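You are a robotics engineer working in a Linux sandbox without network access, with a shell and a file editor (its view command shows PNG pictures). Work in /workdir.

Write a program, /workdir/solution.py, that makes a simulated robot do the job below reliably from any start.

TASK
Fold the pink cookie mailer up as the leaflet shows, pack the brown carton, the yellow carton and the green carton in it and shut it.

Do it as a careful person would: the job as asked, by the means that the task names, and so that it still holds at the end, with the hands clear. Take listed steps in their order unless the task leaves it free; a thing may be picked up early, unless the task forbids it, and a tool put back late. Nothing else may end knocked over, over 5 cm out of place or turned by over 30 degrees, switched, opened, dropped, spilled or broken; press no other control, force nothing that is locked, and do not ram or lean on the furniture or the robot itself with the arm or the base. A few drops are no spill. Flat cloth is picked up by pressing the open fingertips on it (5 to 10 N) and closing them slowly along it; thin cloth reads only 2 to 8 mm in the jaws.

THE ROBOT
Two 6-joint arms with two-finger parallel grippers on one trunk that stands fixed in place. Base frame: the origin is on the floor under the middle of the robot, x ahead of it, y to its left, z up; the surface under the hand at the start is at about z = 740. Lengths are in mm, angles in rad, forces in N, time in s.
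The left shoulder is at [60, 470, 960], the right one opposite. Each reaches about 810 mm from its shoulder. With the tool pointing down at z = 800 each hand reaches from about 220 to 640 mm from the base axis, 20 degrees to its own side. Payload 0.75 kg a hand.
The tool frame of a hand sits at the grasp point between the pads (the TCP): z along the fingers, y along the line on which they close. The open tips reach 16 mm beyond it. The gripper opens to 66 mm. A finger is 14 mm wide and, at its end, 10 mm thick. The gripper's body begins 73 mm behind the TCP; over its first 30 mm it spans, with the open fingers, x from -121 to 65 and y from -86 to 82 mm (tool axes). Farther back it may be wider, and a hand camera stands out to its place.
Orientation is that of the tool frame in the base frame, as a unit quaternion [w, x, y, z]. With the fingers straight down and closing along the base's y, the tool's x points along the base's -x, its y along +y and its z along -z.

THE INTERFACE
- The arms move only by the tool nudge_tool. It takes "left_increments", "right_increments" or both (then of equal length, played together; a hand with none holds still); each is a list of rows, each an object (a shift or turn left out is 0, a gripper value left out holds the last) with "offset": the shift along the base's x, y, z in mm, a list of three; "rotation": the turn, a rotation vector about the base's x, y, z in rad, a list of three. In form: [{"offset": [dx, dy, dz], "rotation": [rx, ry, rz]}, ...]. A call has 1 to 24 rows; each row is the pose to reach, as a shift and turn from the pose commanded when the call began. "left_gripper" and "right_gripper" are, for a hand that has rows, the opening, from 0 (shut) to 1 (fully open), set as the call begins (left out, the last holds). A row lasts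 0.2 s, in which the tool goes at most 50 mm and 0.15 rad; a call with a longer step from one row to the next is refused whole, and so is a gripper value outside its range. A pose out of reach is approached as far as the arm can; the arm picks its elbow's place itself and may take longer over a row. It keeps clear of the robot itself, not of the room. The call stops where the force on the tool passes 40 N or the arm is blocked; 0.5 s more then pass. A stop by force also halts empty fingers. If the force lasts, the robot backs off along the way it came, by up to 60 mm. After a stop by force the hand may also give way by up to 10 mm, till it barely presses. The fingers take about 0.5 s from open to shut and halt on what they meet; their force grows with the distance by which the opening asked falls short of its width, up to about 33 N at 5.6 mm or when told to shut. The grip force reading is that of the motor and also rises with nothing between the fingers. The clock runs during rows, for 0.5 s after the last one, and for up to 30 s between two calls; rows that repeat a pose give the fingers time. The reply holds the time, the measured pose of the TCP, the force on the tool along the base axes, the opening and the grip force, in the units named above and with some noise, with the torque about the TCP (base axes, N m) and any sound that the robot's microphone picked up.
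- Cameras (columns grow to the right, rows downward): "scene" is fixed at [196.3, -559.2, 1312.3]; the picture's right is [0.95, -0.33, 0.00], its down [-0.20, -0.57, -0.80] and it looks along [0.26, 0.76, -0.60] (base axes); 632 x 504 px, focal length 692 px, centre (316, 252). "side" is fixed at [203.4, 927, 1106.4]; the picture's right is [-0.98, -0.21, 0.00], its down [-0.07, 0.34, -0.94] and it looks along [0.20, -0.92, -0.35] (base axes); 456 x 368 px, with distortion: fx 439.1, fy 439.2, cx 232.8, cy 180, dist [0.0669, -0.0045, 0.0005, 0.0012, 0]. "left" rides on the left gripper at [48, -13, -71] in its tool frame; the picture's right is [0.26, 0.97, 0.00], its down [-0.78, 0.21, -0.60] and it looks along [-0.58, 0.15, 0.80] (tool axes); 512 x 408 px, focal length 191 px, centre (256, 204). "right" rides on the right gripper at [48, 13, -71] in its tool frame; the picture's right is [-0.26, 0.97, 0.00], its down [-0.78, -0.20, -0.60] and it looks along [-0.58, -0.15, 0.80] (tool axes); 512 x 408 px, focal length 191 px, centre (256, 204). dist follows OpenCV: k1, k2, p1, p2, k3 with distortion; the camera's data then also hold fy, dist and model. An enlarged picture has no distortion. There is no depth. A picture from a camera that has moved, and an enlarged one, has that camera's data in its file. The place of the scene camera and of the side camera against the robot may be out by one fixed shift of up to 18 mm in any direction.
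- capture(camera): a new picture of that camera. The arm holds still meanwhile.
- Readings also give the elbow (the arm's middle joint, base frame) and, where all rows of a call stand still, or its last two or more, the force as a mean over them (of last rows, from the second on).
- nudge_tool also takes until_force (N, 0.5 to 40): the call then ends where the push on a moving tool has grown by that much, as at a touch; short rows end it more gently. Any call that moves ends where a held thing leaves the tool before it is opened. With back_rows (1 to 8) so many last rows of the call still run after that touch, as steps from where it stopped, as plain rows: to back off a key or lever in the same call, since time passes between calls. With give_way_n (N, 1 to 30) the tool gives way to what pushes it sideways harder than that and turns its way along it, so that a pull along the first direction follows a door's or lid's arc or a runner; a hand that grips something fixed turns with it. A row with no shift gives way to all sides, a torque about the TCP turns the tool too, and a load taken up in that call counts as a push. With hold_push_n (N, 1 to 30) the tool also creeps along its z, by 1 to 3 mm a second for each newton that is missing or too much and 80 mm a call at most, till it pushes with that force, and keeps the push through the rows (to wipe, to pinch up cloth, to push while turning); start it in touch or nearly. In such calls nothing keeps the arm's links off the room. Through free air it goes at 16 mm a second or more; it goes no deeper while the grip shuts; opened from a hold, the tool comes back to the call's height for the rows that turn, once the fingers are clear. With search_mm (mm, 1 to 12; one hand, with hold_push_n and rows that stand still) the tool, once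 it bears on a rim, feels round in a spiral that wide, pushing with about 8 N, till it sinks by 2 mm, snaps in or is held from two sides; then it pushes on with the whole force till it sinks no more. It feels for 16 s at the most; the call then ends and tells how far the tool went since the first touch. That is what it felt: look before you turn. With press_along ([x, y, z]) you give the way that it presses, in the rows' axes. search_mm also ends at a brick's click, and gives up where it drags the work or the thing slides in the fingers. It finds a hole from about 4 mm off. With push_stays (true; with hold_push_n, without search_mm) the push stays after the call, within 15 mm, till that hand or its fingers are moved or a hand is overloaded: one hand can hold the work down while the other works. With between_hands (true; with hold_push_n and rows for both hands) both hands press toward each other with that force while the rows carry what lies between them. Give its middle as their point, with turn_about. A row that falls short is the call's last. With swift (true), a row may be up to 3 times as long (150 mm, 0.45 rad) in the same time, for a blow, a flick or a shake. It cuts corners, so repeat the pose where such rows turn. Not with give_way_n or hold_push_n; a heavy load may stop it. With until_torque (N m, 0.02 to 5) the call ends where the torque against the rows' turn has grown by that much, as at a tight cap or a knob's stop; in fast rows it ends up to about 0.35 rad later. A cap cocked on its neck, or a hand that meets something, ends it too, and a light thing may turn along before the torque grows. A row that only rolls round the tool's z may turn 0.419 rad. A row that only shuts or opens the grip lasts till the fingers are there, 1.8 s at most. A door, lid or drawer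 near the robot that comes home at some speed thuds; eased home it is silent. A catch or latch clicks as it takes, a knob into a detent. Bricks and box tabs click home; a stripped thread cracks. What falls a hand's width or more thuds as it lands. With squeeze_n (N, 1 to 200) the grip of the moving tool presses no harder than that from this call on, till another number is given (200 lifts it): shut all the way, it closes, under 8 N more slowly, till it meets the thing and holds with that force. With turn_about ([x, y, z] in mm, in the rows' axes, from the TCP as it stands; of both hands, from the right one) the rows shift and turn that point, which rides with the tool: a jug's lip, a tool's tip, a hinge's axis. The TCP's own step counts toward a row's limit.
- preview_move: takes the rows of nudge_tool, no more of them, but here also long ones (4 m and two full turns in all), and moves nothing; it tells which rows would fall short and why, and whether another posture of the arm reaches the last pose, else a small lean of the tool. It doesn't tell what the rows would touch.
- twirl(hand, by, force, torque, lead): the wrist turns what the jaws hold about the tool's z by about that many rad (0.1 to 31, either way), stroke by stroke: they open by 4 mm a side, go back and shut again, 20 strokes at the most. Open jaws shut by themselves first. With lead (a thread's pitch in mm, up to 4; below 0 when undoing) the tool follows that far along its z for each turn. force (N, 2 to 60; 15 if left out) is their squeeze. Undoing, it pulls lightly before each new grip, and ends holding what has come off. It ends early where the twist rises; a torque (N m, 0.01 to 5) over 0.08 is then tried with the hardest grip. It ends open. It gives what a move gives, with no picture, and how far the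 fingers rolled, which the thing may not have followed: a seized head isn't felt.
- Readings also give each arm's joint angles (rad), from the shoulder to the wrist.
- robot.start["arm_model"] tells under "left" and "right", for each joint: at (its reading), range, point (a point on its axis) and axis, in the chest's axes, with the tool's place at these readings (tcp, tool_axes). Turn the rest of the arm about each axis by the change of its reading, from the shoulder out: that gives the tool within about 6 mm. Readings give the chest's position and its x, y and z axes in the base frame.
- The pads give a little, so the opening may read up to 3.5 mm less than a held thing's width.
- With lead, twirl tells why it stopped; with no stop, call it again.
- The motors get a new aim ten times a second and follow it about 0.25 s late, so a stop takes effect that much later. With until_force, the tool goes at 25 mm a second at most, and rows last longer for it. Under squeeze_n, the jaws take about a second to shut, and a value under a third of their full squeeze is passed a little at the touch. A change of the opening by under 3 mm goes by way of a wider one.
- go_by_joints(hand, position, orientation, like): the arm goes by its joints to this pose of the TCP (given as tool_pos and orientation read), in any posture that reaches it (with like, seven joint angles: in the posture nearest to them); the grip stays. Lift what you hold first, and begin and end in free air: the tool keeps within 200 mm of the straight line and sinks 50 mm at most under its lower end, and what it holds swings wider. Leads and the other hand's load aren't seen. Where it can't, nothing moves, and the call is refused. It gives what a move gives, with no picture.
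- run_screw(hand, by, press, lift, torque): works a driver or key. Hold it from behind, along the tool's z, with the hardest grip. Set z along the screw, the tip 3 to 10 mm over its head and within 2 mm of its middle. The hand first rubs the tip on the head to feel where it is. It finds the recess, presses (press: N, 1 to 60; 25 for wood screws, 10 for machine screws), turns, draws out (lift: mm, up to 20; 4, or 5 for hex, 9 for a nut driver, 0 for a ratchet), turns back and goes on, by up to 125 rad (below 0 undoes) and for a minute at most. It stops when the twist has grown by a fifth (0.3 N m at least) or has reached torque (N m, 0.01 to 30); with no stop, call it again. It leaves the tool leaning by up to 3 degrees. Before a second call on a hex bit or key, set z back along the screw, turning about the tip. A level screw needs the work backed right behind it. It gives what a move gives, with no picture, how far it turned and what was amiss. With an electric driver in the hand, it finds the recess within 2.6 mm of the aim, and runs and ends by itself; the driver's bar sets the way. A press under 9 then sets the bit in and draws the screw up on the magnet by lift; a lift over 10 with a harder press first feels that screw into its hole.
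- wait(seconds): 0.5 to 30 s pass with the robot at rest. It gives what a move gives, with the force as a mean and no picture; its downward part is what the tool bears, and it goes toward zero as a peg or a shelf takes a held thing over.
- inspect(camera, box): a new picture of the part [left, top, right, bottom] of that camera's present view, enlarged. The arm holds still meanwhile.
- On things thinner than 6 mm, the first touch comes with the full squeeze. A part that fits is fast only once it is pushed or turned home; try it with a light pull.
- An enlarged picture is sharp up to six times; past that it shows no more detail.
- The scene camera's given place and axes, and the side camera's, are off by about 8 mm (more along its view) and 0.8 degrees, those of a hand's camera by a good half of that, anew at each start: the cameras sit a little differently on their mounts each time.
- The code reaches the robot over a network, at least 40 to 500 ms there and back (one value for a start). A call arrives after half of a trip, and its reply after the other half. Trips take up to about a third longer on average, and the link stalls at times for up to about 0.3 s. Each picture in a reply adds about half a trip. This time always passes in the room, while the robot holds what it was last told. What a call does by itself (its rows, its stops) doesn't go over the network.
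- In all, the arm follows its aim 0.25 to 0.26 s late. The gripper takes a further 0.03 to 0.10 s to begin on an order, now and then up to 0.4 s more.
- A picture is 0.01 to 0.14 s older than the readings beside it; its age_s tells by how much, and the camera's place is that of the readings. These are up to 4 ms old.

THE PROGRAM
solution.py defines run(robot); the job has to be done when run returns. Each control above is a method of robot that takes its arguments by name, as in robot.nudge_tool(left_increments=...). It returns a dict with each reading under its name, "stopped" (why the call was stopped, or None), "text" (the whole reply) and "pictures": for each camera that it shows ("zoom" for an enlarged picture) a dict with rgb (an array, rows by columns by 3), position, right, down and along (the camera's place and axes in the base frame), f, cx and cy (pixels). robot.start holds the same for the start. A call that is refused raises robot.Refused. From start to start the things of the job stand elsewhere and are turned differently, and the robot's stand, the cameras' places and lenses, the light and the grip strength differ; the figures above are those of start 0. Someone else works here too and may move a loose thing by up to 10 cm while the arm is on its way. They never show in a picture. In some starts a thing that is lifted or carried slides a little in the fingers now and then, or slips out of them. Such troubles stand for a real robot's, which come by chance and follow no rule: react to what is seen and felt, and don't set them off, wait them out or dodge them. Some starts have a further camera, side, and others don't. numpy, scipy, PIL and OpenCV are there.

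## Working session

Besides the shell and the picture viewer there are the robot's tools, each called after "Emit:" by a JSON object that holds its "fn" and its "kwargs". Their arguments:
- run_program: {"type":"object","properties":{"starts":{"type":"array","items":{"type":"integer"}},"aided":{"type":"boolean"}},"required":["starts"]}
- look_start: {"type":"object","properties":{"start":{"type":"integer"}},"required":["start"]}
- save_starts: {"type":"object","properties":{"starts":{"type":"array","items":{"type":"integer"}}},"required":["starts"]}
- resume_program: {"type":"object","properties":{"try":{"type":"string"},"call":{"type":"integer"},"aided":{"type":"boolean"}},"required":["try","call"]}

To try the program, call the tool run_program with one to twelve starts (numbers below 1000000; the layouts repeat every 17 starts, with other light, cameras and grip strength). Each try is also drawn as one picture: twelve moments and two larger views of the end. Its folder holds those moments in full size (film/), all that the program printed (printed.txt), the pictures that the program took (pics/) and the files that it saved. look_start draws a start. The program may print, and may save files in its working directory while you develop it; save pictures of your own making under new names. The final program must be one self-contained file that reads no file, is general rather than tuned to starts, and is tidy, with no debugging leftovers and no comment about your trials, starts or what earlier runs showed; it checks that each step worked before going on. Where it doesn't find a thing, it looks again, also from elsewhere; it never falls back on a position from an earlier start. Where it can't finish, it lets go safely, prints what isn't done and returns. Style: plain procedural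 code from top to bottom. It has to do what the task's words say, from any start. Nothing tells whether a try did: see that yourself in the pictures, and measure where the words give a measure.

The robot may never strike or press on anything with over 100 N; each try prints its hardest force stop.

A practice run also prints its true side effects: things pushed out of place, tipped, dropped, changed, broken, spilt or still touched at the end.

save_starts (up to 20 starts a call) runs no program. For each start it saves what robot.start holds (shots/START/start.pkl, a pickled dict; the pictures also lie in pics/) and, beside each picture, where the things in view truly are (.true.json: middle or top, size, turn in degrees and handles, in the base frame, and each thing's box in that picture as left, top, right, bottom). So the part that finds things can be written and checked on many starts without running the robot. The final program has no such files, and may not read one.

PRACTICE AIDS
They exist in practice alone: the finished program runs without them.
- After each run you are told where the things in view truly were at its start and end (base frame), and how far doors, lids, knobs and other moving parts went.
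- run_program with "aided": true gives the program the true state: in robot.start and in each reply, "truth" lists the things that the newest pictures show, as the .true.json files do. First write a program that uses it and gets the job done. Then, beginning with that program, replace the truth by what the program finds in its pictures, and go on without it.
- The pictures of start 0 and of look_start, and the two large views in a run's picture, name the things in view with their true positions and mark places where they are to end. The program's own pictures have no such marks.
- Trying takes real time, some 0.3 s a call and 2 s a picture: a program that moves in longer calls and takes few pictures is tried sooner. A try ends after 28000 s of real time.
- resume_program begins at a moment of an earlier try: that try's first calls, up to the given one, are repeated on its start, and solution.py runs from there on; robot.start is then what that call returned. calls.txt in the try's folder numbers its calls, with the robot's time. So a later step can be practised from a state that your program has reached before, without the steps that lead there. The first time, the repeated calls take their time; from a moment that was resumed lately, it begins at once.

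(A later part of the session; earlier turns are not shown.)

```bash
cd /workdir && cat f/p1_arms.py f/p2_model.py
```

```text
"""Folds the pink cookie mailer, packs the three cartons in it and shuts it.

The program looks at the mailer, takes the next step that it still needs, and looks again.

Lengths are in mm, forces in N, angles in degrees and joint angles in rad. The mailer's frame
stands on the table under the middle of its floor: u toward the lid, v to the left, z up.
A waypoint is (place of the TCP, tool axes, force to exert), all in the base frame.
"""
import collections
import itertools
import math
import re
from types import SimpleNamespace

import cv2
import numpy as np
from scipy.optimize import least_squares
from scipy.spatial.transform import Rotation

HANDS = ("left", "right")
SIDE = {"left": 1, "right": -1}
OTHER = {"left": "right", "right": "left"}
TABLE = 740.0
OPEN = 66.0
UP = np.array([0.0, 0.0, 1.0])
ZERO = np.zeros(3)
TIP = np.array([0.0, 0.0, 14.0])
FINGERS_DOWN = np.diag([-1.0, 1.0, -1.0])

job = SimpleNamespace()
arms = {hand: SimpleNamespace() for hand in HANDS}


class Trouble(Exception):
    """A step can't go on as planned."""


def need(ok, why):
    if not ok:
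        raise Trouble(why)


# ---------------------------------------------------------------- geometry

def vec(*values):
    return np.array(values, float)


def norm(v):
    return float(np.linalg.norm(v))


def sin(angle):
    return math.sin(math.radians(angle))


def cos(angle):
    return math.cos(math.radians(angle))


def wrap(angle, period=360):
    return (angle + period / 2) % period - period / 2


def rotation(v):
    x, y, z = v
    angle = math.sqrt(x * x + y * y + z * z) + 1e-12
    k = np.array([[0, -z, y], [z, 0, -x], [-y, x, 0]]) / angle
    return np.eye(3) + math.sin(angle) * k + (1 - math.cos(angle)) * k @ k


def rotvec(axes):
    return Rotation.from_matrix(axes).as_rotvec()


def rx(angle):
    return rotation([math.radians(angle), 0, 0])


def ry(angle):
    return rotation([0, math.radians(angle), 0])


def rz(angle):
    return rotation([0, 0, math.radians(angle)])


def tool_axes(hand, back, out, roll):
    """Fingers down, rolled, then the wrist leant out to its own side and back from the robot."""
    return ry(back) @ rx(-SIDE[hand] * out) @ rz(SIDE[hand] * roll) @ FINGERS_DOWN


def tip_corner(axes, toward):
    """The corner of the shut fingertips that leads in a direction, in tool axes."""
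    x, y, _ = toward @ axes
    return vec(7 * np.sign(x) * (abs(x) > 0.03), 9.7 * np.sign(y) * (abs(y) > 0.03), 14)


# ---------------------------------------------------------------- the arms

JOINTS = [0, 1, 3, 4, 5, 6]
FRICTION = vec(3.2, 8.3, 7.3, 3.5, 4.3, 3) * 1e-3    # rad by which a joint trails its command
SAG = vec(0, 3.1, 2.6, 14, 9, 0) * 1e-3              # rad per N m of the arm's own weight
GIVE = vec(8, 3.5, 3.5, 8, 6.5, 15) * 1e-6           # rad per N mm of outer load
MASSES = vec(0.8, 0.35, 0.4, 0.12, 0.55)


def chain(hand, q):
    """The TCP, the tool axes, and each joint's axis and point, at these joint angles."""
    at, axes, points, tcp, tool = arms[hand].model
    turn, shift = np.eye(3), job.chest
    joint_axes, joint_points = [], []
    for angle, axis, point in zip(q - at, axes, points):
        joint_axes.append(turn @ axis)
        joint_points.append(turn @ point + shift)
        step = rotation(axis * angle)
        shift = shift + turn @ (point - step @ point)
        turn = turn @ step
    return turn @ tcp + shift, turn @ tool, np.array(joint_axes), np.array(joint_points)


def jacobian(hand, q):
    place, axes, joint_axes, points = chain(hand, q)
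    return place, axes, np.vstack([np.cross(joint_axes, place - points).T, joint_axes.T])


def slack(hand, q):
    """How far a command has to lead the joints: against weight, and either way against friction."""
    place, axes, joint_axes, points = chain(hand, q)
    centres = np.vstack([(points[1:4] + points[2:5]) / 2, points[5], place + axes @ vec(-12, 0, -115)])
    torque = np.zeros(6)
    for j in range(1, 6):
        lever = centres[j - 1:] - points[j]
        moment = joint_axes[j, 0] * lever[:, 1] - joint_axes[j, 1] * lever[:, 0]
        torque[j] = moment @ MASSES[j - 1:] * 9.81e-3
    return SAG * torque, FRICTION + vec(0, 1.6e-3 * abs(torque[1]), 0, 0, 0, 0)


def true_pose(hand, q, fix=None):
    """Where the tool truly is. fix: offsets of the joints, the camera's mount and the shoulder."""
    fix = arms[hand].fix if fix is None else fix
    place, axes = chain(hand, q + fix[:6])[:2]
    return place + fix[12:], axes


def joints_for(hand, place, axes, q):
    """The joint readings, near q, at which the tool truly has this pose."""
    fix = arms[hand].fix
    q = q + fix[:6]
    for _ in range(40):
        now, now_axes, jac = jacobian(hand, q)
        error = np.r_[place - fix[12:] - now, 200 * rotvec(axes @ now_axes.T)]
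        if norm(error) < 0.02:
            break
        jac[3:] *= 200
        step = np.linalg.solve(jac.T @ jac + 10 * np.eye(6), jac.T @ error)
        q = q + step * min(1, 0.4 / np.abs(step).max())
    return q - fix[:6]


def posture(hand, place, axes):
    """Joint readings for a pose, elbow bent and wrist not flipped; None if it is out of reach."""
    arm = arms[hand]
    x, y, _ = place - job.chest - arm.model[2][0]
    heading = -SIDE[hand] * math.atan2(y, x)
    upright = vec(heading, 0.3, 1.5, 0, 1.35, heading)
    for seed in (arm.q, None):
        seed = joints_for(hand, place, FINGERS_DOWN, upright) if seed is None else seed
        q = joints_for(hand, place, axes, seed)
        if q[4] < 0:
            flipped = q * vec(1, 1, 1, 1, -1, 1) + vec(0, 0, 0, math.pi, 0, math.pi)
            q = joints_for(hand, place, axes, flipped)
        q = wrap(q, 2 * math.pi)
        inside = (q > arm.limits[:, 0] + 0.05).all() and (q < arm.limits[:, 1] - 0.03).all()
        if inside and q[2] > 0.25 and q[4] > 0 and norm(true_pose(hand, q)[0] - place) < 0.2:
            return q
    return None


def read_joints(hand):
    return np.array(job.reading[hand + "_joint angles"])[JOINTS]


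def read_pose(hand):
    w, x, y, z = job.reading[hand + "_orientation"]
    return np.array(job.reading[hand + "_tool_pos"], float), Rotation.from_quat([x, y, z, w]).as_matrix()


def measured(hand):
    return true_pose(hand, read_joints(hand))


def width(hand):
    return job.reading[hand + "_grip_width"]


def call(control, **arguments):
    try:
        reply = getattr(job.robot, control)(**arguments)
    except job.robot.Refused as refusal:
        raise Trouble(f"{control} was refused: {refusal}")
    if "left_tool_pos" in reply:
        job.reading = reply
    return reply


def take_up_from_here():
    """Goes on from the poses that the hands stand in; what they are commanded to is no longer known well."""
    for hand, arm in arms.items():
        arm.q, arm.aim = read_joints(hand), (*measured(hand), ZERO)
        arm.lead, arm.bend, arm.lost = np.zeros(6), np.zeros(6), True


def regain(hand):
    """A move by the joints to where the hand is makes its command known again."""
    arm = arms[hand]
    q = arm.q + slack(hand, arm.q)[0]
    place, axes = chain(hand, q)[:2]
    x, y, z, w = Rotation.from_matrix(axes).as_quat()
    try:
        call("go_by_joints", hand=hand, position=place.tolist(), orientation=[w, x, y, z],
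             like=np.insert(q, 2, 0).tolist())
        arm.sent, arm.offset, arm.lost = (place, axes), UP.copy(), False
    except Trouble as trouble:
        print(trouble)


def set_up(robot):
    job.robot, job.reading = robot, robot.start
    job.chest = np.array(robot.start["chest position"], float)
    job.cameras = dict(robot.start["pictures"])
    for hand, arm in arms.items():
        model = robot.start["arm_model"][hand]
        axes = np.array(model["axis"])[JOINTS]
        left, _, right = np.linalg.svd(np.array(model["tool_axes"]).T)
        arm.model = (np.array(model["at"])[JOINTS], axes / np.linalg.norm(axes, axis=1)[:, None],
                     np.array(model["point"])[JOINTS], np.array(model["tcp"]), left @ right)
        arm.limits = np.array(model["range"])[JOINTS]
        place, tool = read_pose(hand)
        camera = job.cameras[hand]
        arm.mount = (tool.T @ (camera["position"] - place), camera_axes(camera) @ tool)
        arm.sent, arm.fix, arm.offset, arm.opening = (place, tool), np.zeros(15), UP.copy(), OPEN
    take_up_from_here()
    for arm in arms.values():
        arm.lost = False


# ---------------------------------------------------------------- moving

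def line(start, end, step=30, count=None, turn=0.12):
    """Waypoints from one to another, the first left out."""
    (p0, a0, f0), (p1, a1, f1) = start, end
    spin = rotvec(a1 @ a0.T)
    length = norm(p1 - p0) + 0.7 * norm(f1 - f0)
    count = count or max(1, math.ceil(length / step), math.ceil(norm(spin) / turn))
    return [(p0 + (p1 - p0) * k, rotation(spin * k) @ a0, f0 + (f1 - f0) * k)
            for k in np.arange(1, count + 1) / count]


def through(hand, waypoints, step):
    path, last = [], arms[hand].aim
    for waypoint in waypoints if isinstance(waypoints, list) else [waypoints]:
        path += line(last, waypoint, step)
        last = waypoint
    return path


def commands(hand, path):
    """Poses to command so that the soft arm follows a path, and whether it ends with a slow move."""
    arm, poses = arms[hand], []
    bent, travel = arm.q + arm.bend, np.zeros(6)
    for place, axes, force in path:
        arm.q = joints_for(hand, place + arm.offset, axes, arm.q)
        arm.bend = GIVE * (jacobian(hand, arm.q)[2].T @ np.r_[force, np.cross(axes @ TIP, force)])
        step = arm.q + arm.bend - bent
        bent = bent + step
        arm.lead = np.clip(arm.lead + step / 0.0015, -1, 1)
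        sag, friction = slack(hand, arm.q)
        command = np.clip(bent + sag + friction * arm.lead, *(arm.limits + (0.015, -0.015)).T)
        poses.append((*chain(hand, command)[:2], ZERO))
        travel = np.where(travel * step >= 0, travel + step, step)
        if norm(place - arm.aim[0]) > 0.5:
            arm.heading = (place - arm.aim[0]) / norm(place - arm.aim[0])
        arm.aim = place, axes, force
    return poses, np.abs(step).max() < 0.02 and (np.abs(travel[:3]) > 0.002).any()


def send(rows, grips, options):
    """Plays rows of commanded poses in calls of the length allowed; returns why it stopped, if it did."""
    for first in range(0, max(map(len, rows.values())), 24):
        arguments = dict(options)
        for hand, poses in rows.items():
            place, axes = arms[hand].sent
            arguments[hand + "_increments"] = [
                {"offset": (p - place).tolist(), "rotation": rotvec(a @ axes.T).tolist()}
                for p, a, _ in poses[first:first + 24]]
            if hand in grips:
                arguments[hand + "_gripper"] = grips[hand] / OPEN
        reply = call("nudge_tool", **arguments)
        if reply["stopped"]:
            for hand, arm in arms.items():
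                arm.sent = read_pose(hand)
            return reply["stopped"]
        short = re.search(r"\w+ hand out of reach.*?row (\d+)", reply["text"])
        for hand, poses in rows.items():
            arms[hand].sent = poses[first:first + (int(short[1]) if short else 24)][-1][:2]
        if short:
            return short[0]
    return None


def play(paths, grips=None, free=False, again=True, **options):
    """Moves the hands along their paths together. free: they touch nothing, so what is missed is learnt."""
    grips = grips or {}
    count = max(map(len, paths.values()))
    paths = {hand: path + [path[-1]] * (count - len(path)) for hand, path in paths.items()}
    plans = {hand: commands(hand, path) for hand, path in paths.items()}
    rows = {hand: [(*arms[hand].sent, ZERO)] for hand in paths}
    for i in range(count):
        parts = max(len(line(rows[hand][-1], plans[hand][0][i], 48, turn=0.145)) for hand in paths)
        for hand in paths:
            rows[hand] += line(rows[hand][-1], plans[hand][0][i], count=parts)
    for hand, opening in grips.items():
        arms[hand].opening = opening
    stopped = send({hand: poses[1:] for hand, poses in rows.items()}, grips, options)
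    if stopped:
        rest = {hand: paths.get(hand, [arms[hand].aim]) for hand in HANDS}
        take_up_from_here()
        need(again and "left the tool" in stopped and not job.carrying, stopped)
        misses = [sum(norm(paths[hand][i][0] - measured(hand)[0]) for hand in paths) for i in range(count)]
        done = int(np.argmin(misses))
        rest = {hand: path[min(done, len(path) - 1):] + path[-1:] for hand, path in rest.items()}
        return play(rest, grips, False, False, **options)
    for hand, (_, slow) in plans.items():
        arm = arms[hand]
        if free and slow and not arm.aim[2].any():
            miss = np.clip(arm.aim[0] - measured(hand)[0], -4, 4)
            arm.offset = np.clip(arm.offset + 0.5 * miss, -12, 12)
    return job.reading


def move(hand, waypoints, step=30, grip=None, **options):
    return play({hand: through(hand, waypoints, step)}, {} if grip is None else {hand: grip}, **options)


def move_both(waypoints, step, **options):
    return play({hand: through(hand, waypoints[hand], step) for hand in HANDS}, **options)


def set_grip(hand, opening, **options):
    return play({hand: [arms[hand].aim]}, {hand: opening}, **options)


def swing(goals, grips=None):
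    """Takes hands through free air to their goals, all joints turning evenly."""
    paths = {}
    for hand, goal in goals.items():
        if arms[hand].lost:
            regain(hand)
        start, end = arms[hand].q, posture(hand, *goal[:2])
        need(end is not None, f"the {hand} hand can't reach {np.round(goal[0])}")
        probe = [(*true_pose(hand, start + (end - start) * k), ZERO) for k in np.linspace(0, 1, 7)]
        pace = max(max(norm(b[0] - a[0]) / 44, norm(rotvec(b[1] @ a[1].T)) / 0.13)
                   for a, b in zip(probe, probe[1:]))
        count = max(1, math.ceil(6 * pace), math.ceil(np.abs(end - start).max() / 0.16))
        paths[hand] = [(*true_pose(hand, start + (end - start) * k), ZERO)
                       for k in np.arange(1, count + 1) / count]
    play(paths, grips, free=True)


def settle(hand):
    """Comes up to the aim again from the same side, with the command corrected, till the tool is on it."""
    arm = arms[hand]
    place, axes, _ = arm.aim
    for _ in range(2):
        miss = place - measured(hand)[0]
        if norm(miss) < 1.6:
            break
        arm.offset = np.clip(arm.offset + 0.8 * miss, -14, 14)
        play({hand: [(place - back * arm.heading, axes, ZERO) for back in (8, 8, 4, 1.5, 0)]})


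def dwell(seconds):
    """A crease that is held bent for a while springs back less."""
    call("wait", seconds=seconds)


def shifted(waypoint, u=0, v=0, z=0, back=0):
    """A waypoint without force, shifted along the mailer's axes and back along the fingers."""
    place, axes, _ = waypoint
    return place + job.axes @ vec(u, v, z) - back * axes[:, 2], axes, ZERO


def pressing(waypoint, force):
    return waypoint[0], waypoint[1], -force * UP


# ---------------------------------------------------------------- the mailer and the cartons

CARD = 2.7
CARTON = vec(72, 40, 28)
COLOURS = ("brown", "yellow", "green")


def build_panels():
    """name -> (parent, point on the crease, the crease's axis, outline), in the flat blank."""
    def mirrored(points):
        return points + [(u, -v) for u, v in points[::-1]]

    panels = {
        "floor": (None, None, None, mirrored([(-51.4, 93.2), (51.4, 93.2)])),
        "front": ("floor", (-51.4, 0), (0, 1),
                  mirrored([(-51.4, 90), (-108.8, 90), (-108.8, 10.5), (-101, 7.5), (-98, 0)])),
        "back": ("floor", (51.4, 0), (0, -1), mirrored([(51.4, 90), (109.4, 90)])),
        "lid": ("back", (109.4, 0), (0, -1), mirrored([(109.4, 82.6), (201.3, 82.6), (201.4, 84), (208.8, 84)])),
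        "tuck": ("lid", (208.8, 0), (0, -1), mirrored(
            [(208.8, 78.4), (237, 78.4), (244.8, 77.2), (253.8, 71.2), (257.7, 65.2), (259.6, 56.8)])),
    }
    ear = [(54.3, 90), (54.3, 133.3), (58.2, 137.2), (90.9, 137.2), (105.3, 111.7), (106.8, 90)]
    wing = [(111.6, 82.6), (113.7, 93.7), (119.7, 104.2), (130.2, 114.7), (141.6, 123.7), (153.3, 131.2),
            (183.9, 131.2), (201.3, 84), (201.3, 82.6)]
    outer = [(-51.4, 93.2), (-52.5, 99.7), (-52.5, 151.6), (52.5, 151.6), (52.5, 99.7), (51.4, 93.2)]
    top = [(-48.3, 151.6), (-48, 158.3), (48, 158.3), (48.3, 151.6)]
    inner = [(-48, 158.3), (-45, 213.3), (-9, 213.3), (-7.5, 216.3), (7.5, 216.3), (9, 213.3), (45, 213.3),
             (48, 158.3)]
    for side, s in SIDE.items():
        for name, parent, crease, outline in (
                ("front ear", "front", 90, [(-u, v) for u, v in ear]), ("back ear", "back", 90, ear),
                ("wing", "lid", 82.2, wing), ("outer", "floor", 93.2, outer),
                ("top", side + " outer", 151.4, top), ("inner", side + " top", 158.3, inner)):
            panels[f"{side} {name}"] = (parent, (0, s * crease), (s, 0), [(u, s * v) for u, v in outline])
    return panels


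PANELS = build_panels()


def panel_frames(angles):
    """name -> (turn, shift) that takes a panel from the flat blank to its folded place."""
    frames = {"floor": (np.eye(3), ZERO)}
    for name, (parent, point, axis, _) in PANELS.items():
        if parent:
            turn, shift = frames[parent]
            pivot = vec(*point, CARD / 2)
            fold = rotation(vec(*axis, 0) * math.radians(angles[name]))
            frames[name] = (turn @ fold, shift + turn @ (pivot - fold @ pivot))
    return frames


def panel_edges(step):
    """Points along the panels' outlines: panel, place, outward normal, and "crease", "slit" or "rim"."""
    outlines = {name: np.array(panel[3], np.float32) for name, panel in PANELS.items()}

    def on_card(point):
        return any(cv2.pointPolygonTest(o, tuple(map(float, point)), False) >= 0 for o in outlines.values())

    found = []
    for name, outline in outlines.items():
        for a, b in zip(outline, np.roll(outline, -1, 0)):
            length = norm(b - a)
            if length < 5:
                continue
            normal = vec(b[1] - a[1], a[0] - b[0]) / length
            if cv2.pointPolygonTest(outline, tuple(map(float, (a + b) / 2 + 0.3 * normal)), False) > 0:
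                normal = -normal
            count = max(1, int(length / step))
            for point in a + np.outer((np.arange(count) + 0.5) / count, b - a):
                kind = "crease" if on_card(point + normal) else "slit" if on_card(point + 5 * normal) else "rim"
                found.append((name, vec(*point, CARD), vec(*normal, 0), kind))
    return found


RIM = np.array([point for _, point, _, kind in panel_edges(5) if kind == "rim"])
RIM_NORMALS = np.array([normal for _, _, normal, kind in panel_edges(5) if kind == "rim"])


def set_frame(x, y, yaw):
    job.origin, job.yaw, job.axes = vec(x, y, TABLE), yaw, rz(yaw)


def frame():
    return vec(*job.origin[:2], job.yaw)


def to_base(points):
    return np.asarray(points, float) @ job.axes.T + job.origin


def to_mailer(points):
    return (points - job.origin) @ job.axes


def spot(target, axes, point=TIP, force=ZERO):
    """The waypoint that puts a point of the tool on a target; the rest is in the mailer's frame."""
    axes = job.axes @ axes
    return to_base(target) - axes @ point, axes, job.axes @ force


def where(hand, point=TIP):
    """Where a point of the tool is, in the mailer's frame."""
    place, axes = measured(hand)
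    return to_mailer(place + axes @ point)


# ---------------------------------------------------------------- the hand's bulk

def hand_blocks(hand, opening):
    """The hand as blocks (low corner, high corner) in tool axes; the fingers come first."""
    blocks = []
    for z0, z1, x0, x1, thick in ((0, 14, -9, 8, 9.7), (-15, 0, -15, 11, 13), (-32, -15, -22, 15, 19),
                                  (-57, -32, -30, 27, 27), (-73, -57, -22, 20, 27)):
        blocks.append(((x0, opening / 2, z0), (x1, opening / 2 + thick, z1)))
        blocks.append(((x0, -opening / 2 - thick, z0), (x1, -opening / 2, z1)))
    y = -13 * SIDE[hand]
    return np.array(blocks + [
        ((-24, -82, -97), (20, 82, -73)), ((-42, -82, -101), (32, 82, -95)), ((20, y - 13, -93), (65, y + 13, -68)),
        ((-121, -23, -138), (-68, 23, -93)), ((-70, -20, -136), (-40, 20, -112)),
        ((-44, -24, -132), (16, 24, -86)), ((-32, -32, -235), (32, 32, -130))], float)


def block_edges(low, high, step=9):
    """Points along the edges of a block."""
    ticks = [np.linspace(a, b, max(2, math.ceil((b - a) / step) + 1)) for a, b in zip(low, high)]
    points = np.stack(np.meshgrid(*ticks), -1).reshape(-1, 3)
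    return points[((points == low) | (points == high)).sum(1) >= 2]


def gap_to_blocks(points, blocks):
    """Distance from each point to each block; below 0 inside."""
    over = np.maximum(blocks[:, 0] - points[:, None], points[:, None] - blocks[:, 1])
    return np.linalg.norm(np.maximum(over, 0), axis=2) + np.minimum(over.max(2), 0)


STAND = np.array([[(-200, -560, 775), (187, 560, 848)]], float)


CARTON_EDGES = block_edges(-CARTON / 2, CARTON / 2)


def hand_points(hand, opening):
    return np.vstack([block_edges(*block, 20) for block in hand_blocks(hand, opening)])


def room(hand, waypoint, opening, obstacles):
    """The least gap between a hand at a waypoint and the robot's stand or any of the given points."""
    place, axes, _ = waypoint
    to_stand = gap_to_blocks(hand_points(hand, opening) @ axes.T + place, STAND).min()
    return min(to_stand, gap_to_blocks((obstacles - place) @ axes, hand_blocks(hand, opening)).min())


def mailer_points():
    """Points along the outlines of all panels, in the base frame."""
    points = []
    for name, (turn, shift) in panel_frames(job.angles).items():
        outline = np.c_[PANELS[name][3], np.full(len(PANELS[name][3]), CARD / 2)]
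        for a, b in zip(outline, np.roll(outline, -1, 0)):
            points.append(np.linspace(a, b, math.ceil(norm(b - a) / 10), endpoint=False) @ turn.T + shift)
    return to_base(np.vstack(points))


def carton_points(pose):
    """Points along the edges of a carton that lies at (x, y, yaw) on the table."""
    return CARTON_EDGES @ rz(pose[2]).T + vec(*pose[:2], TABLE + CARTON[2] / 2)
```

```bash
cd /workdir && cat f/p5_fold.py
```

```text
# ---------------------------------------------------------------- holding and shifting the mailer

HOME = vec(375, 20, 0)
SCOOPING_PLACE = vec(319, 135, 25)
REARING_WAY = (vec(300, 90, 9), vec(292, 28, -14))
REARING_TOP, REARING_WAIT = 146, 12
WAY_HOME = vec(340, 25, -7)
CLOSING_PLACE = vec(385, 0, -8)


def distance_from(pose):
    """About how far the floor's corners lie from where a pose (x, y, yaw) would have them."""
    return norm(frame()[:2] - pose[:2]) + 2 * abs(wrap(job.yaw - pose[2]))


def holds_card(hand):
    return 1.2 < width(hand) < 4.5


def press_down(hand, u, v, axes, force):
    """Holds flat card down with the shut fingertips."""
    touch = spot((u, v, CARD + 0.6), axes, tip_corner(axes, -UP))
    swing({hand: shifted(touch, z=45)}, {hand: 0})
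    confirm(hand)
    move(hand, shifted(touch, z=8), 7, free=True)
    move(hand, [touch, pressing(touch, force)], 3)


def lift_off(hand, height=80):
    touch = shifted(arms[hand].aim)
    move(hand, [touch, shifted(touch, z=10)], 4)
    move(hand, shifted(touch, v=SIDE[hand] * height / 2, z=height), free=True)


def move_held(hand, waypoints, step, share=0.8):
    """One hand follows waypoints while the other holds the card down and takes up a share of its push."""
    path = through(hand, waypoints, step)
    place, axes, press = arms[OTHER[hand]].aim
    play({hand: path, OTHER[hand]: [(place, axes, press * UP - share * push * vec(1, 1, 0)) for _, _, push in path]})


def seat(hand):
    """Sets the floor on the table by the pinched front wall and notes where the wall is held."""
    move(hand, pressing(arms[hand].aim, 6))
    job.grasp = where(hand)[1:] - (0, CARD / 2)


def carry(hand, goal, grasp):
    """Shifts the mailer to a pose; grasp() gives the waypoint of the hand that holds it."""
    start, waypoints = frame(), []
    for k in (0.25, 0.5, 0.75, 1):
        set_frame(*(start + k * (goal - start)))
        waypoints.append(grasp())
    move(hand, waypoints, 12)


def unpinch(hand):
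    move(hand, shifted(arms[hand].aim), grip=50)
    move(hand, shifted(arms[hand].aim, back=60), free=True)
    move(hand, shifted(arms[hand].aim, v=SIDE[hand] * 70, z=50), free=True)


def pinch_front(hand, v=55, lean=20, height=28):
    """Takes hold of the upright front wall and brings the mailer home by it; returns the grasp."""
    axes = tool_axes(hand, 0, lean, 90)

    def astride():
        return spot((-53, SIDE[hand] * v, height), axes)

    def grasp():
        return spot((-51.4, job.grasp[0], job.grasp[1] + CARD / 2), axes)

    swing({hand: shifted(astride(), back=60)}, {hand: 50})
    confirm(hand)
    move(hand, astride(), 12, free=True)
    settle(hand)
    move(hand, pressing(astride(), 2), grip=0)
    need(holds_card(hand), "the front wall isn't in the fingers")
    seat(hand)
    carry(hand, HOME, grasp)
    look([OTHER[hand]])
    job.grasp[0] = where(hand)[1]
    return grasp


def slide_blank():
    """Both hands press on the flat blank and slide it to where its front edge can be scooped up."""
    start, press = frame(), 13
    shift = SCOOPING_PLACE - start
    shift[2] = wrap(shift[2])
    shift *= min(1, 65 / max(abs(shift[2]), 1))

    def on_way(point, k):
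        x, y, yaw = start + k * shift
        return vec(x, y, TABLE) + rz(yaw) @ point

    def awkwardness(hand, point, axes):
        cost = -0.1 * abs(point[1])
        for k in (0, 0.5, 1):
            place = on_way(point, k) - axes @ tip_corner(axes, -UP)
            q, bulk = posture(hand, place, axes), hand_points(hand, 0) @ axes.T + place
            cost += 500 if q is None else 300 * max(0, q[1] - 1.05)
            cost += 3 * max(0, 280 - place[0]) + 0.3 * max(0, place[0] - 450)
            cost += 8 * max(0, 12 - gap_to_blocks(bulk, STAND).min()) + 8 * max(0, bulk[:, 0].max() - 570)
        return cost

    points, axes = {}, {}
    for hand in HANDS:
        s = SIDE[hand] * np.sign(cos(start[2] + shift[2] / 2))
        choice = [(vec(u, s * v, CARD + 0.6), tool_axes(hand, *leaning))
                  for leaning in ((0, 18, 0), (15, 18, 0), (0, 22, 90))
                  for u, v in ((25, 180), (25, 125), (78, 112), (160, 105), (80, 60), (150, 60))]
        points[hand], axes[hand] = min(choice, key=lambda way: awkwardness(hand, *way))

    def both(*stages):
        """Each stage: share of the way, height, press, and pull along the way."""
        waypoints = {hand: [] for hand in HANDS}
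        for hand, point in points.items():
            way = on_way(point, 1) - on_way(point, 0)
            for k, height, down, pull in stages:
                place = on_way(point, k) + height * UP - axes[hand] @ tip_corner(axes[hand], -UP)
                waypoints[hand].append((place, axes[hand], pull * way / max(norm(way), 10) - down * UP))
        return waypoints

    swing({hand: path[0] for hand, path in both((0, 70, 0, 0)).items()}, {hand: 0 for hand in HANDS})
    confirm("left")
    move_both(both((0, 8, 0, 0)), 12, free=True)
    move_both(both((0, 0, 0, 0), (0, 0, press, 0)), 3)
    move_both(both(*[(k, 0, press, 0.4 * press) for k in np.linspace(0, 1, 6)]), 9)
    move_both(both((1, 0, press, 0), (1, 0, 0, 0), (1, 10, 0, 0)), 5)
    set_frame(*(start + shift))
    move_both(both((1, 90, 0, 0)), 30, free=True)


# ---------------------------------------------------------------- front wall and back wall

def scoop_front():
    """One pad of the open right hand catches the front wall's edge and lifts it by friction."""
    hand, start = "right", job.angles["front"]
    axes = rz(8) @ tool_axes(hand, -4, 33, -90)
    corner = vec(tip_corner(axes, -UP)[0], -OPEN / 2 * np.sign(axes[0, 1]), 14)
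    edge, under = -51.4 - 57.4 * cos(start), np.clip(57.4 * sin(start), 0, 14)
    height = max(57.4 * sin(start) - under, 0)

    def pad(u, z, push=0, lift=0):
        return spot((u, np.interp(u, (-90, -55), (-46, -58)), z), axes, corner, vec(push, 0, lift))

    swing({hand: pad(-120, 70)}, {hand: OPEN})
    move(hand, pad(edge - 7, height + 7), 7, free=True)
    move(hand, pad(edge - 6, height + 3), 2, free=True)
    settle(hand)
    if start < 4:
        move(hand, [pad(edge - 6, 1), pad(edge - 6, 1, 0, -5)], 2)
        move_held(hand, [pad(edge, 1, 3, -6), pad(edge + 1, 1, 8, -8), pad(edge + 1, 1, 8, -20)], 4)
    else:
        move_held(hand, [pad(edge - 3, height + 2), pad(edge + 1, height + 2, 7, -2)], 4)
    under = max(under - 2, 0)
    move_held(hand, [pad(-51.4 - 56.4 * cos(a), 57.4 * sin(a) - under, np.interp(a, (0, 30, 65), (8, 6.5, 4)),
                         np.interp(a, (0, 20, 65), (1, 2, -2))) for a in np.linspace(start, 65, 14)], 6)
    move_held(hand, [pad(-66, 46 - under / 2, 4, -3), pad(-55, 38, 5, -2), pad(-42, 35, 6, -3)], 6)
    move_held(hand, [pad(-60, 38), pad(-100, 38), pad(-108, 40), pad(-108, 100)], 12)
    expect({"front": 57})


def rearing(angle, pitch, push=0, turn=0):
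    """The right hand on the front wall, with the floor reared up about the back crease."""
    floor, wall = ry(angle), ry(pitch)
    target = vec(51.4, 0, CARD / 2) + floor @ vec(-102.8, 0, 0) + wall @ vec(0, *job.grasp)
    return spot(target, wall @ tool_axes("right", 0, 22, -90), force=floor @ vec(push, 0, turn))


def front_is_started():
    return job.angles["front"] > 33


def raise_front_and_back():
    """Raises the front wall, then creases the back wall by rearing the floor up over it."""
    hand, other = "right", "left"
    flat = job.angles["back"] < 20
    if flat:
        press_down(other, 20, -13, tool_axes(other, 20, 35, 90), 16)
    else:
        press_down(other, 0, 125, tool_axes(other, 0, 12, -160), 16)
    look([hand])
    for _ in range(3):
        if front_is_started() or flat and distance_from(SCOOPING_PLACE) > 40:
            break
        scoop_front()
        look([hand])
    if not front_is_started():
        return lift_off(other)

    job.grasp = vec(-62, 27)
    goal = rearing(0, 0)
    swing({hand: shifted(goal, u=-25, z=60)}, {hand: OPEN})
    move(hand, shifted(goal, u=-25, z=-5), 12, free=True)
    move_held(hand, [shifted(goal, u=-10, z=-5), shifted(goal, u=10), shifted(goal, u=28)], 8)
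    move(hand, pressing(goal, 2), 9, grip=0)
    need(holds_card(hand), "the front wall isn't in the fingers")
    lift_off(other)
    swing({other: parked(other)})
    seat(hand)

    for pose in REARING_WAY:
        carry(hand, pose, lambda: rearing(0, np.interp(job.origin[1], (90, 140), (19, 0))))
    expect({"front": 109})
    look([other])
    job.grasp[0] = where(hand)[1] if abs(where(hand)[1] - job.grasp[0]) > 3 else job.grasp[0]
    need(holds_card(hand), "the front wall has slipped from the fingers")

    def reared(angle, push, turn=0):
        return rearing(angle, np.interp(angle, (0, 90, 150), (19, 15, 45)), push, turn)

    upright = [reared(a, np.interp(a, (0, 70, 90), (2, 4, 17)), min(3.5, a / 12)) for a in range(6, 91, 6)]
    if flat:
        press_down(other, 96, 72, tool_axes(other, 14, 25, 0), 18)
        move_held(hand, upright, 8, share=0)
        lift_off(other, 20)
        move(other, spot((130, 220, 120), tool_axes(other, 0, 15, 0)), free=True)
    else:
        move(hand, upright, 8)
    move(hand, [reared(a, np.interp(a, (90, 110, 150), (17, 12, 5)), 4.5) for a in np.linspace(96, REARING_TOP, 10)], 8)
    dwell(REARING_WAIT)
    move(hand, [reared(a, np.interp(a, (70, 90, 110, 150), (0, 6, 8, 5))) for a in np.linspace(REARING_TOP, 50, 14)], 12)
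    carry(hand, WAY_HOME, lambda: rearing(45, 10))
    move(hand, [rearing(a, a / 5) for a in (35, 20, 10, 0)], 12)
    carry(hand, HOME, lambda: rearing(0, 0))
    unpinch(hand)
    expect({"front": 33, "back": 80})


def crease_front():
    """Bends the front wall far over, so that it springs back to upright."""
    hand, other, top = "right", "left", 158
    if job.angles["front"] > 62 and distance_from(HOME) > 30:
        pinch_front(hand)
        unpinch(hand)
    press_down(other, 0, 125, tool_axes(other, 0, 12, -160), 18)

    def pad(angle, radius, push):
        target = (-51.4 - radius * cos(angle) - 8 * sin(angle) ** 2, -30, 1.3 + radius * sin(angle) - 2 * cos(angle))
        axes = tool_axes(hand, np.interp(angle, (70, top), (0, -8)), 10, -165)
        return spot(target, axes, force=max(push, 0) * vec(sin(angle), 0, cos(angle)))

    before = spot((-113, -30, 22), tool_axes(hand, 0, 10, -165))
    swing({hand: shifted(before, z=63)}, {hand: 0})
    move(hand, before, 12, free=True)
    move_held(hand, [pad(a, np.interp(a, (40, 70, 110, top), (45, 36, 42, 46)), (a - 60) / 13)
                     for a in np.linspace(35, top, 16)], 8)
    dwell(10)
    move_held(hand, [pad(a, 48, (a - 85) / 9.3) for a in np.linspace(top, 70, 6)], 12)
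    move(hand, shifted(arms[hand].aim, z=60), free=True)
    lift_off(other, 70)
    expect({"front": 88})


# ---------------------------------------------------------------- ears and side walls

def fold_ear(hand, wall):
    """The shut fingers sweep an ear far in, so that it springs back to square."""
    s, k = SIDE[hand], 1 if wall == "back" else -1
    sweep = []
    for angle in np.linspace(-35, 145, 13):
        if wall == "back":
            tilt = job.angles["back"] + np.interp(angle, (0, 40, 90, 145), (0, 6, 0, -12))
            height = np.interp(angle, (0, 50), (30, 17))
            axes = tool_axes(hand, np.interp(angle, (0, 60), (10, -5)), 50, -70)
        else:
            tilt, height, axes = 88, 20, tool_axes(hand, 0, 20, -165)
        up, inward, outward = vec(k * cos(tilt), 0, sin(tilt)), vec(-k * sin(tilt), 0, cos(tilt)), vec(0, s, 0)
        along = outward * cos(angle) + inward * sin(angle)
        onward = inward * cos(angle) - outward * sin(angle)
        target = vec(k * 51.4, s * 90, 1.3) + up * height + along * np.interp(angle, (25, 60), (35, 31)) - 11 * onward
        sweep.append(spot(target, axes, force=onward * np.clip(angle / 50, 0, 3)))
    swing({hand: shifted(sweep[0], v=s * 60, z=70)}, {hand: 0})
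    move(hand, [shifted(sweep[0], v=s * 25, z=20), sweep[0]], 15, free=True)
    move(hand, sweep, 9)
    dwell(4)
    back = [shifted(waypoint) for waypoint in sweep[-2:5:-2]]
    move(hand, back + [shifted(sweep[6], v=s * 45, z=25), shifted(sweep[6], v=s * 70, z=70)], 14)
    expect({f"{hand} {wall} ear": 84})


def ear_is_in(hand, wall):
    return job.angles[f"{hand} {wall} ear"] > 60


def fold_ears(hand):
    pinch_front(OTHER[hand])
    for wall in ("back", "front"):
        if not ear_is_in(hand, wall):
            fold_ear(hand, wall)
    unpinch(OTHER[hand])


def at_side(hand, v, z, lean=0, back=-12, u=0, press=0):
    """The fingers beside or astride a side wall, v from the middle."""
    axes = tool_axes(hand, back, lean, 2 * lean - 180)
    return spot((u, SIDE[hand] * v, z), axes, force=-press * UP)


def tipped(waypoint, angle, v):
    """A waypoint turned about a line on the table that runs along u."""
    turn, pivot = job.axes @ rx(angle) @ job.axes.T, to_base((0, v, 0))
    return pivot + turn @ (waypoint[0] - pivot), turn @ waypoint[1], ZERO


def roll_side(hand, grasp, first):
    """Gets under the side panel while the other hand tips the mailer, raises it and rolls it over."""
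    s, other = SIDE[hand], OTHER[hand]
    pivot, tip, back = (213, 10, 0) if first else (93, 15, -12)

    def finger(v, z, lean=0):
        pitch = back * (1 - lean / 45)
        return at_side(hand, v, z, lean, pitch, 2 + pitch * 0.7 * min(z, 60) / 60)

    def raising(angle, radius, lean):
        return finger(93 + radius * cos(angle), 1 + radius * sin(angle), lean)

    tipping = [tipped(grasp(), s * angle, -s * pivot) for angle in np.linspace(0, tip, 9)]
    swing({hand: finger(265, 90, 45)}, {hand: 0})
    move(other, tipping[::4], 10)
    move(hand, [finger(240, 48, 45), finger(192, 30, 45)], 15, free=True)
    play({hand: line(arms[hand].aim, raising(22, 90, 45), count=8), other: tipping[-2::-1]})
    move(hand, [raising(40, 88, 45), raising(55, 88, 45), raising(70, 88, 30), raising(85, 88, 12),
                raising(95, 86, 0)], 8)
    move(hand, line(finger(86, 87), finger(112, 87), count=3), 50, grip=52)
    move(hand, [finger(95, 86), finger(82, 76), finger(74, 60), finger(74, 18)], 8)
    expect({f"{hand} outer": 90, f"{hand} top": 97, f"{hand} inner": 45,
            f"{hand} front ear": 90, f"{hand} back ear": 90})


def at_corner(hand, wall, press=0):
    """The fingers astride the back wall's ear and the back wall, at the side that is still open."""
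    tilt = ry(90 - wall)
    return spot(vec(51.4, 0, CARD / 2) + tilt @ vec(-23, SIDE[hand] * 80, 22), tilt @ tool_axes(hand, 0, 55, -90),
                force=-press * UP)


def right_back_wall(hand):
    """Pulls the back wall upright by its free ear, which takes the other ear out of the inner wall's way."""
    wall = job.angles["back"]
    corner = at_corner(hand, wall)
    swing({hand: shifted(corner, v=SIDE[hand] * 40, z=20, back=70)}, {hand: OPEN})
    move(hand, [shifted(corner, back=70), shifted(corner, back=25)], 15, free=True)
    settle(hand)
    move(hand, corner, 8, free=True)
    set_grip(hand, 0, squeeze_n=20)
    move(hand, [at_corner(hand, angle, 2) for angle in np.linspace(wall, 92, 6)], 6)
    move(hand, at_corner(hand, 93, 6), 4)


def click_side(hand):
    """Squeezes the inner wall against the outer one and presses its tab down into the slot."""
    for opening, v, z in ((36, 80, 20), (22, 85, 23), (0, 89, 26)):
        move(hand, at_side(hand, v, z), 3, grip=opening)
    squeezed = width(hand)
    move(hand, at_side(hand, 89, 26, press=17), 3)
    for squeeze in (15, 12, 9):
        if "click" in set_grip(hand, 0, squeeze_n=squeeze)["text"]:
            break
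    move(hand, at_side(hand, 89, 24), grip=40, squeeze_n=200)
    move(hand, at_side(hand, 89, 100, u=-10), free=True)
    return 5 < squeezed < 11


def press_side(hand):
    """Presses on the wall's top, which drives the tab all the way home."""
    top = at_side(hand, 88, 62, u=-3)
    move(hand, shifted(top, z=18), grip=0, free=True)
    move(hand, [shifted(top, z=4), top, pressing(top, 12)], 4)
    move(hand, pressing(top, 22), 4)
    move(hand, [shifted(top, z=1), shifted(top, z=40)], 10)
    move(hand, shifted(top, v=SIDE[hand] * 90, z=80), free=True)


def side_is_shut(hand):
    return job.angles[hand + " outer"] > 80 and job.angles[hand + " top"] + job.angles[hand + " inner"] > 160


def shut_side(hand):
    other = OTHER[hand]
    first = not side_is_shut(other)
    grasp = pinch_front(other) if first else pinch_front(other, 40, 27, 35)
    roll_side(hand, grasp, first)
    if first:
        move(hand, at_side(hand, 78, 18), 4, grip=40)
        unpinch(other)
        look([other])
        right_back_wall(other)
    squeezed = click_side(hand)
    if first:
        move(other, at_corner(other, 88), grip=OPEN, squeeze_n=200)
        clear = shifted(at_corner(other, 86), back=70)
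        move(other, [clear, shifted(clear, v=SIDE[other] * 50, z=20)], 14, free=True)
    expect({f"{hand} top": 92, f"{hand} inner": 87, "back": 86, "front": 90})
    if squeezed:
        press_side(hand)
    if not first:
        unpinch(other)
```

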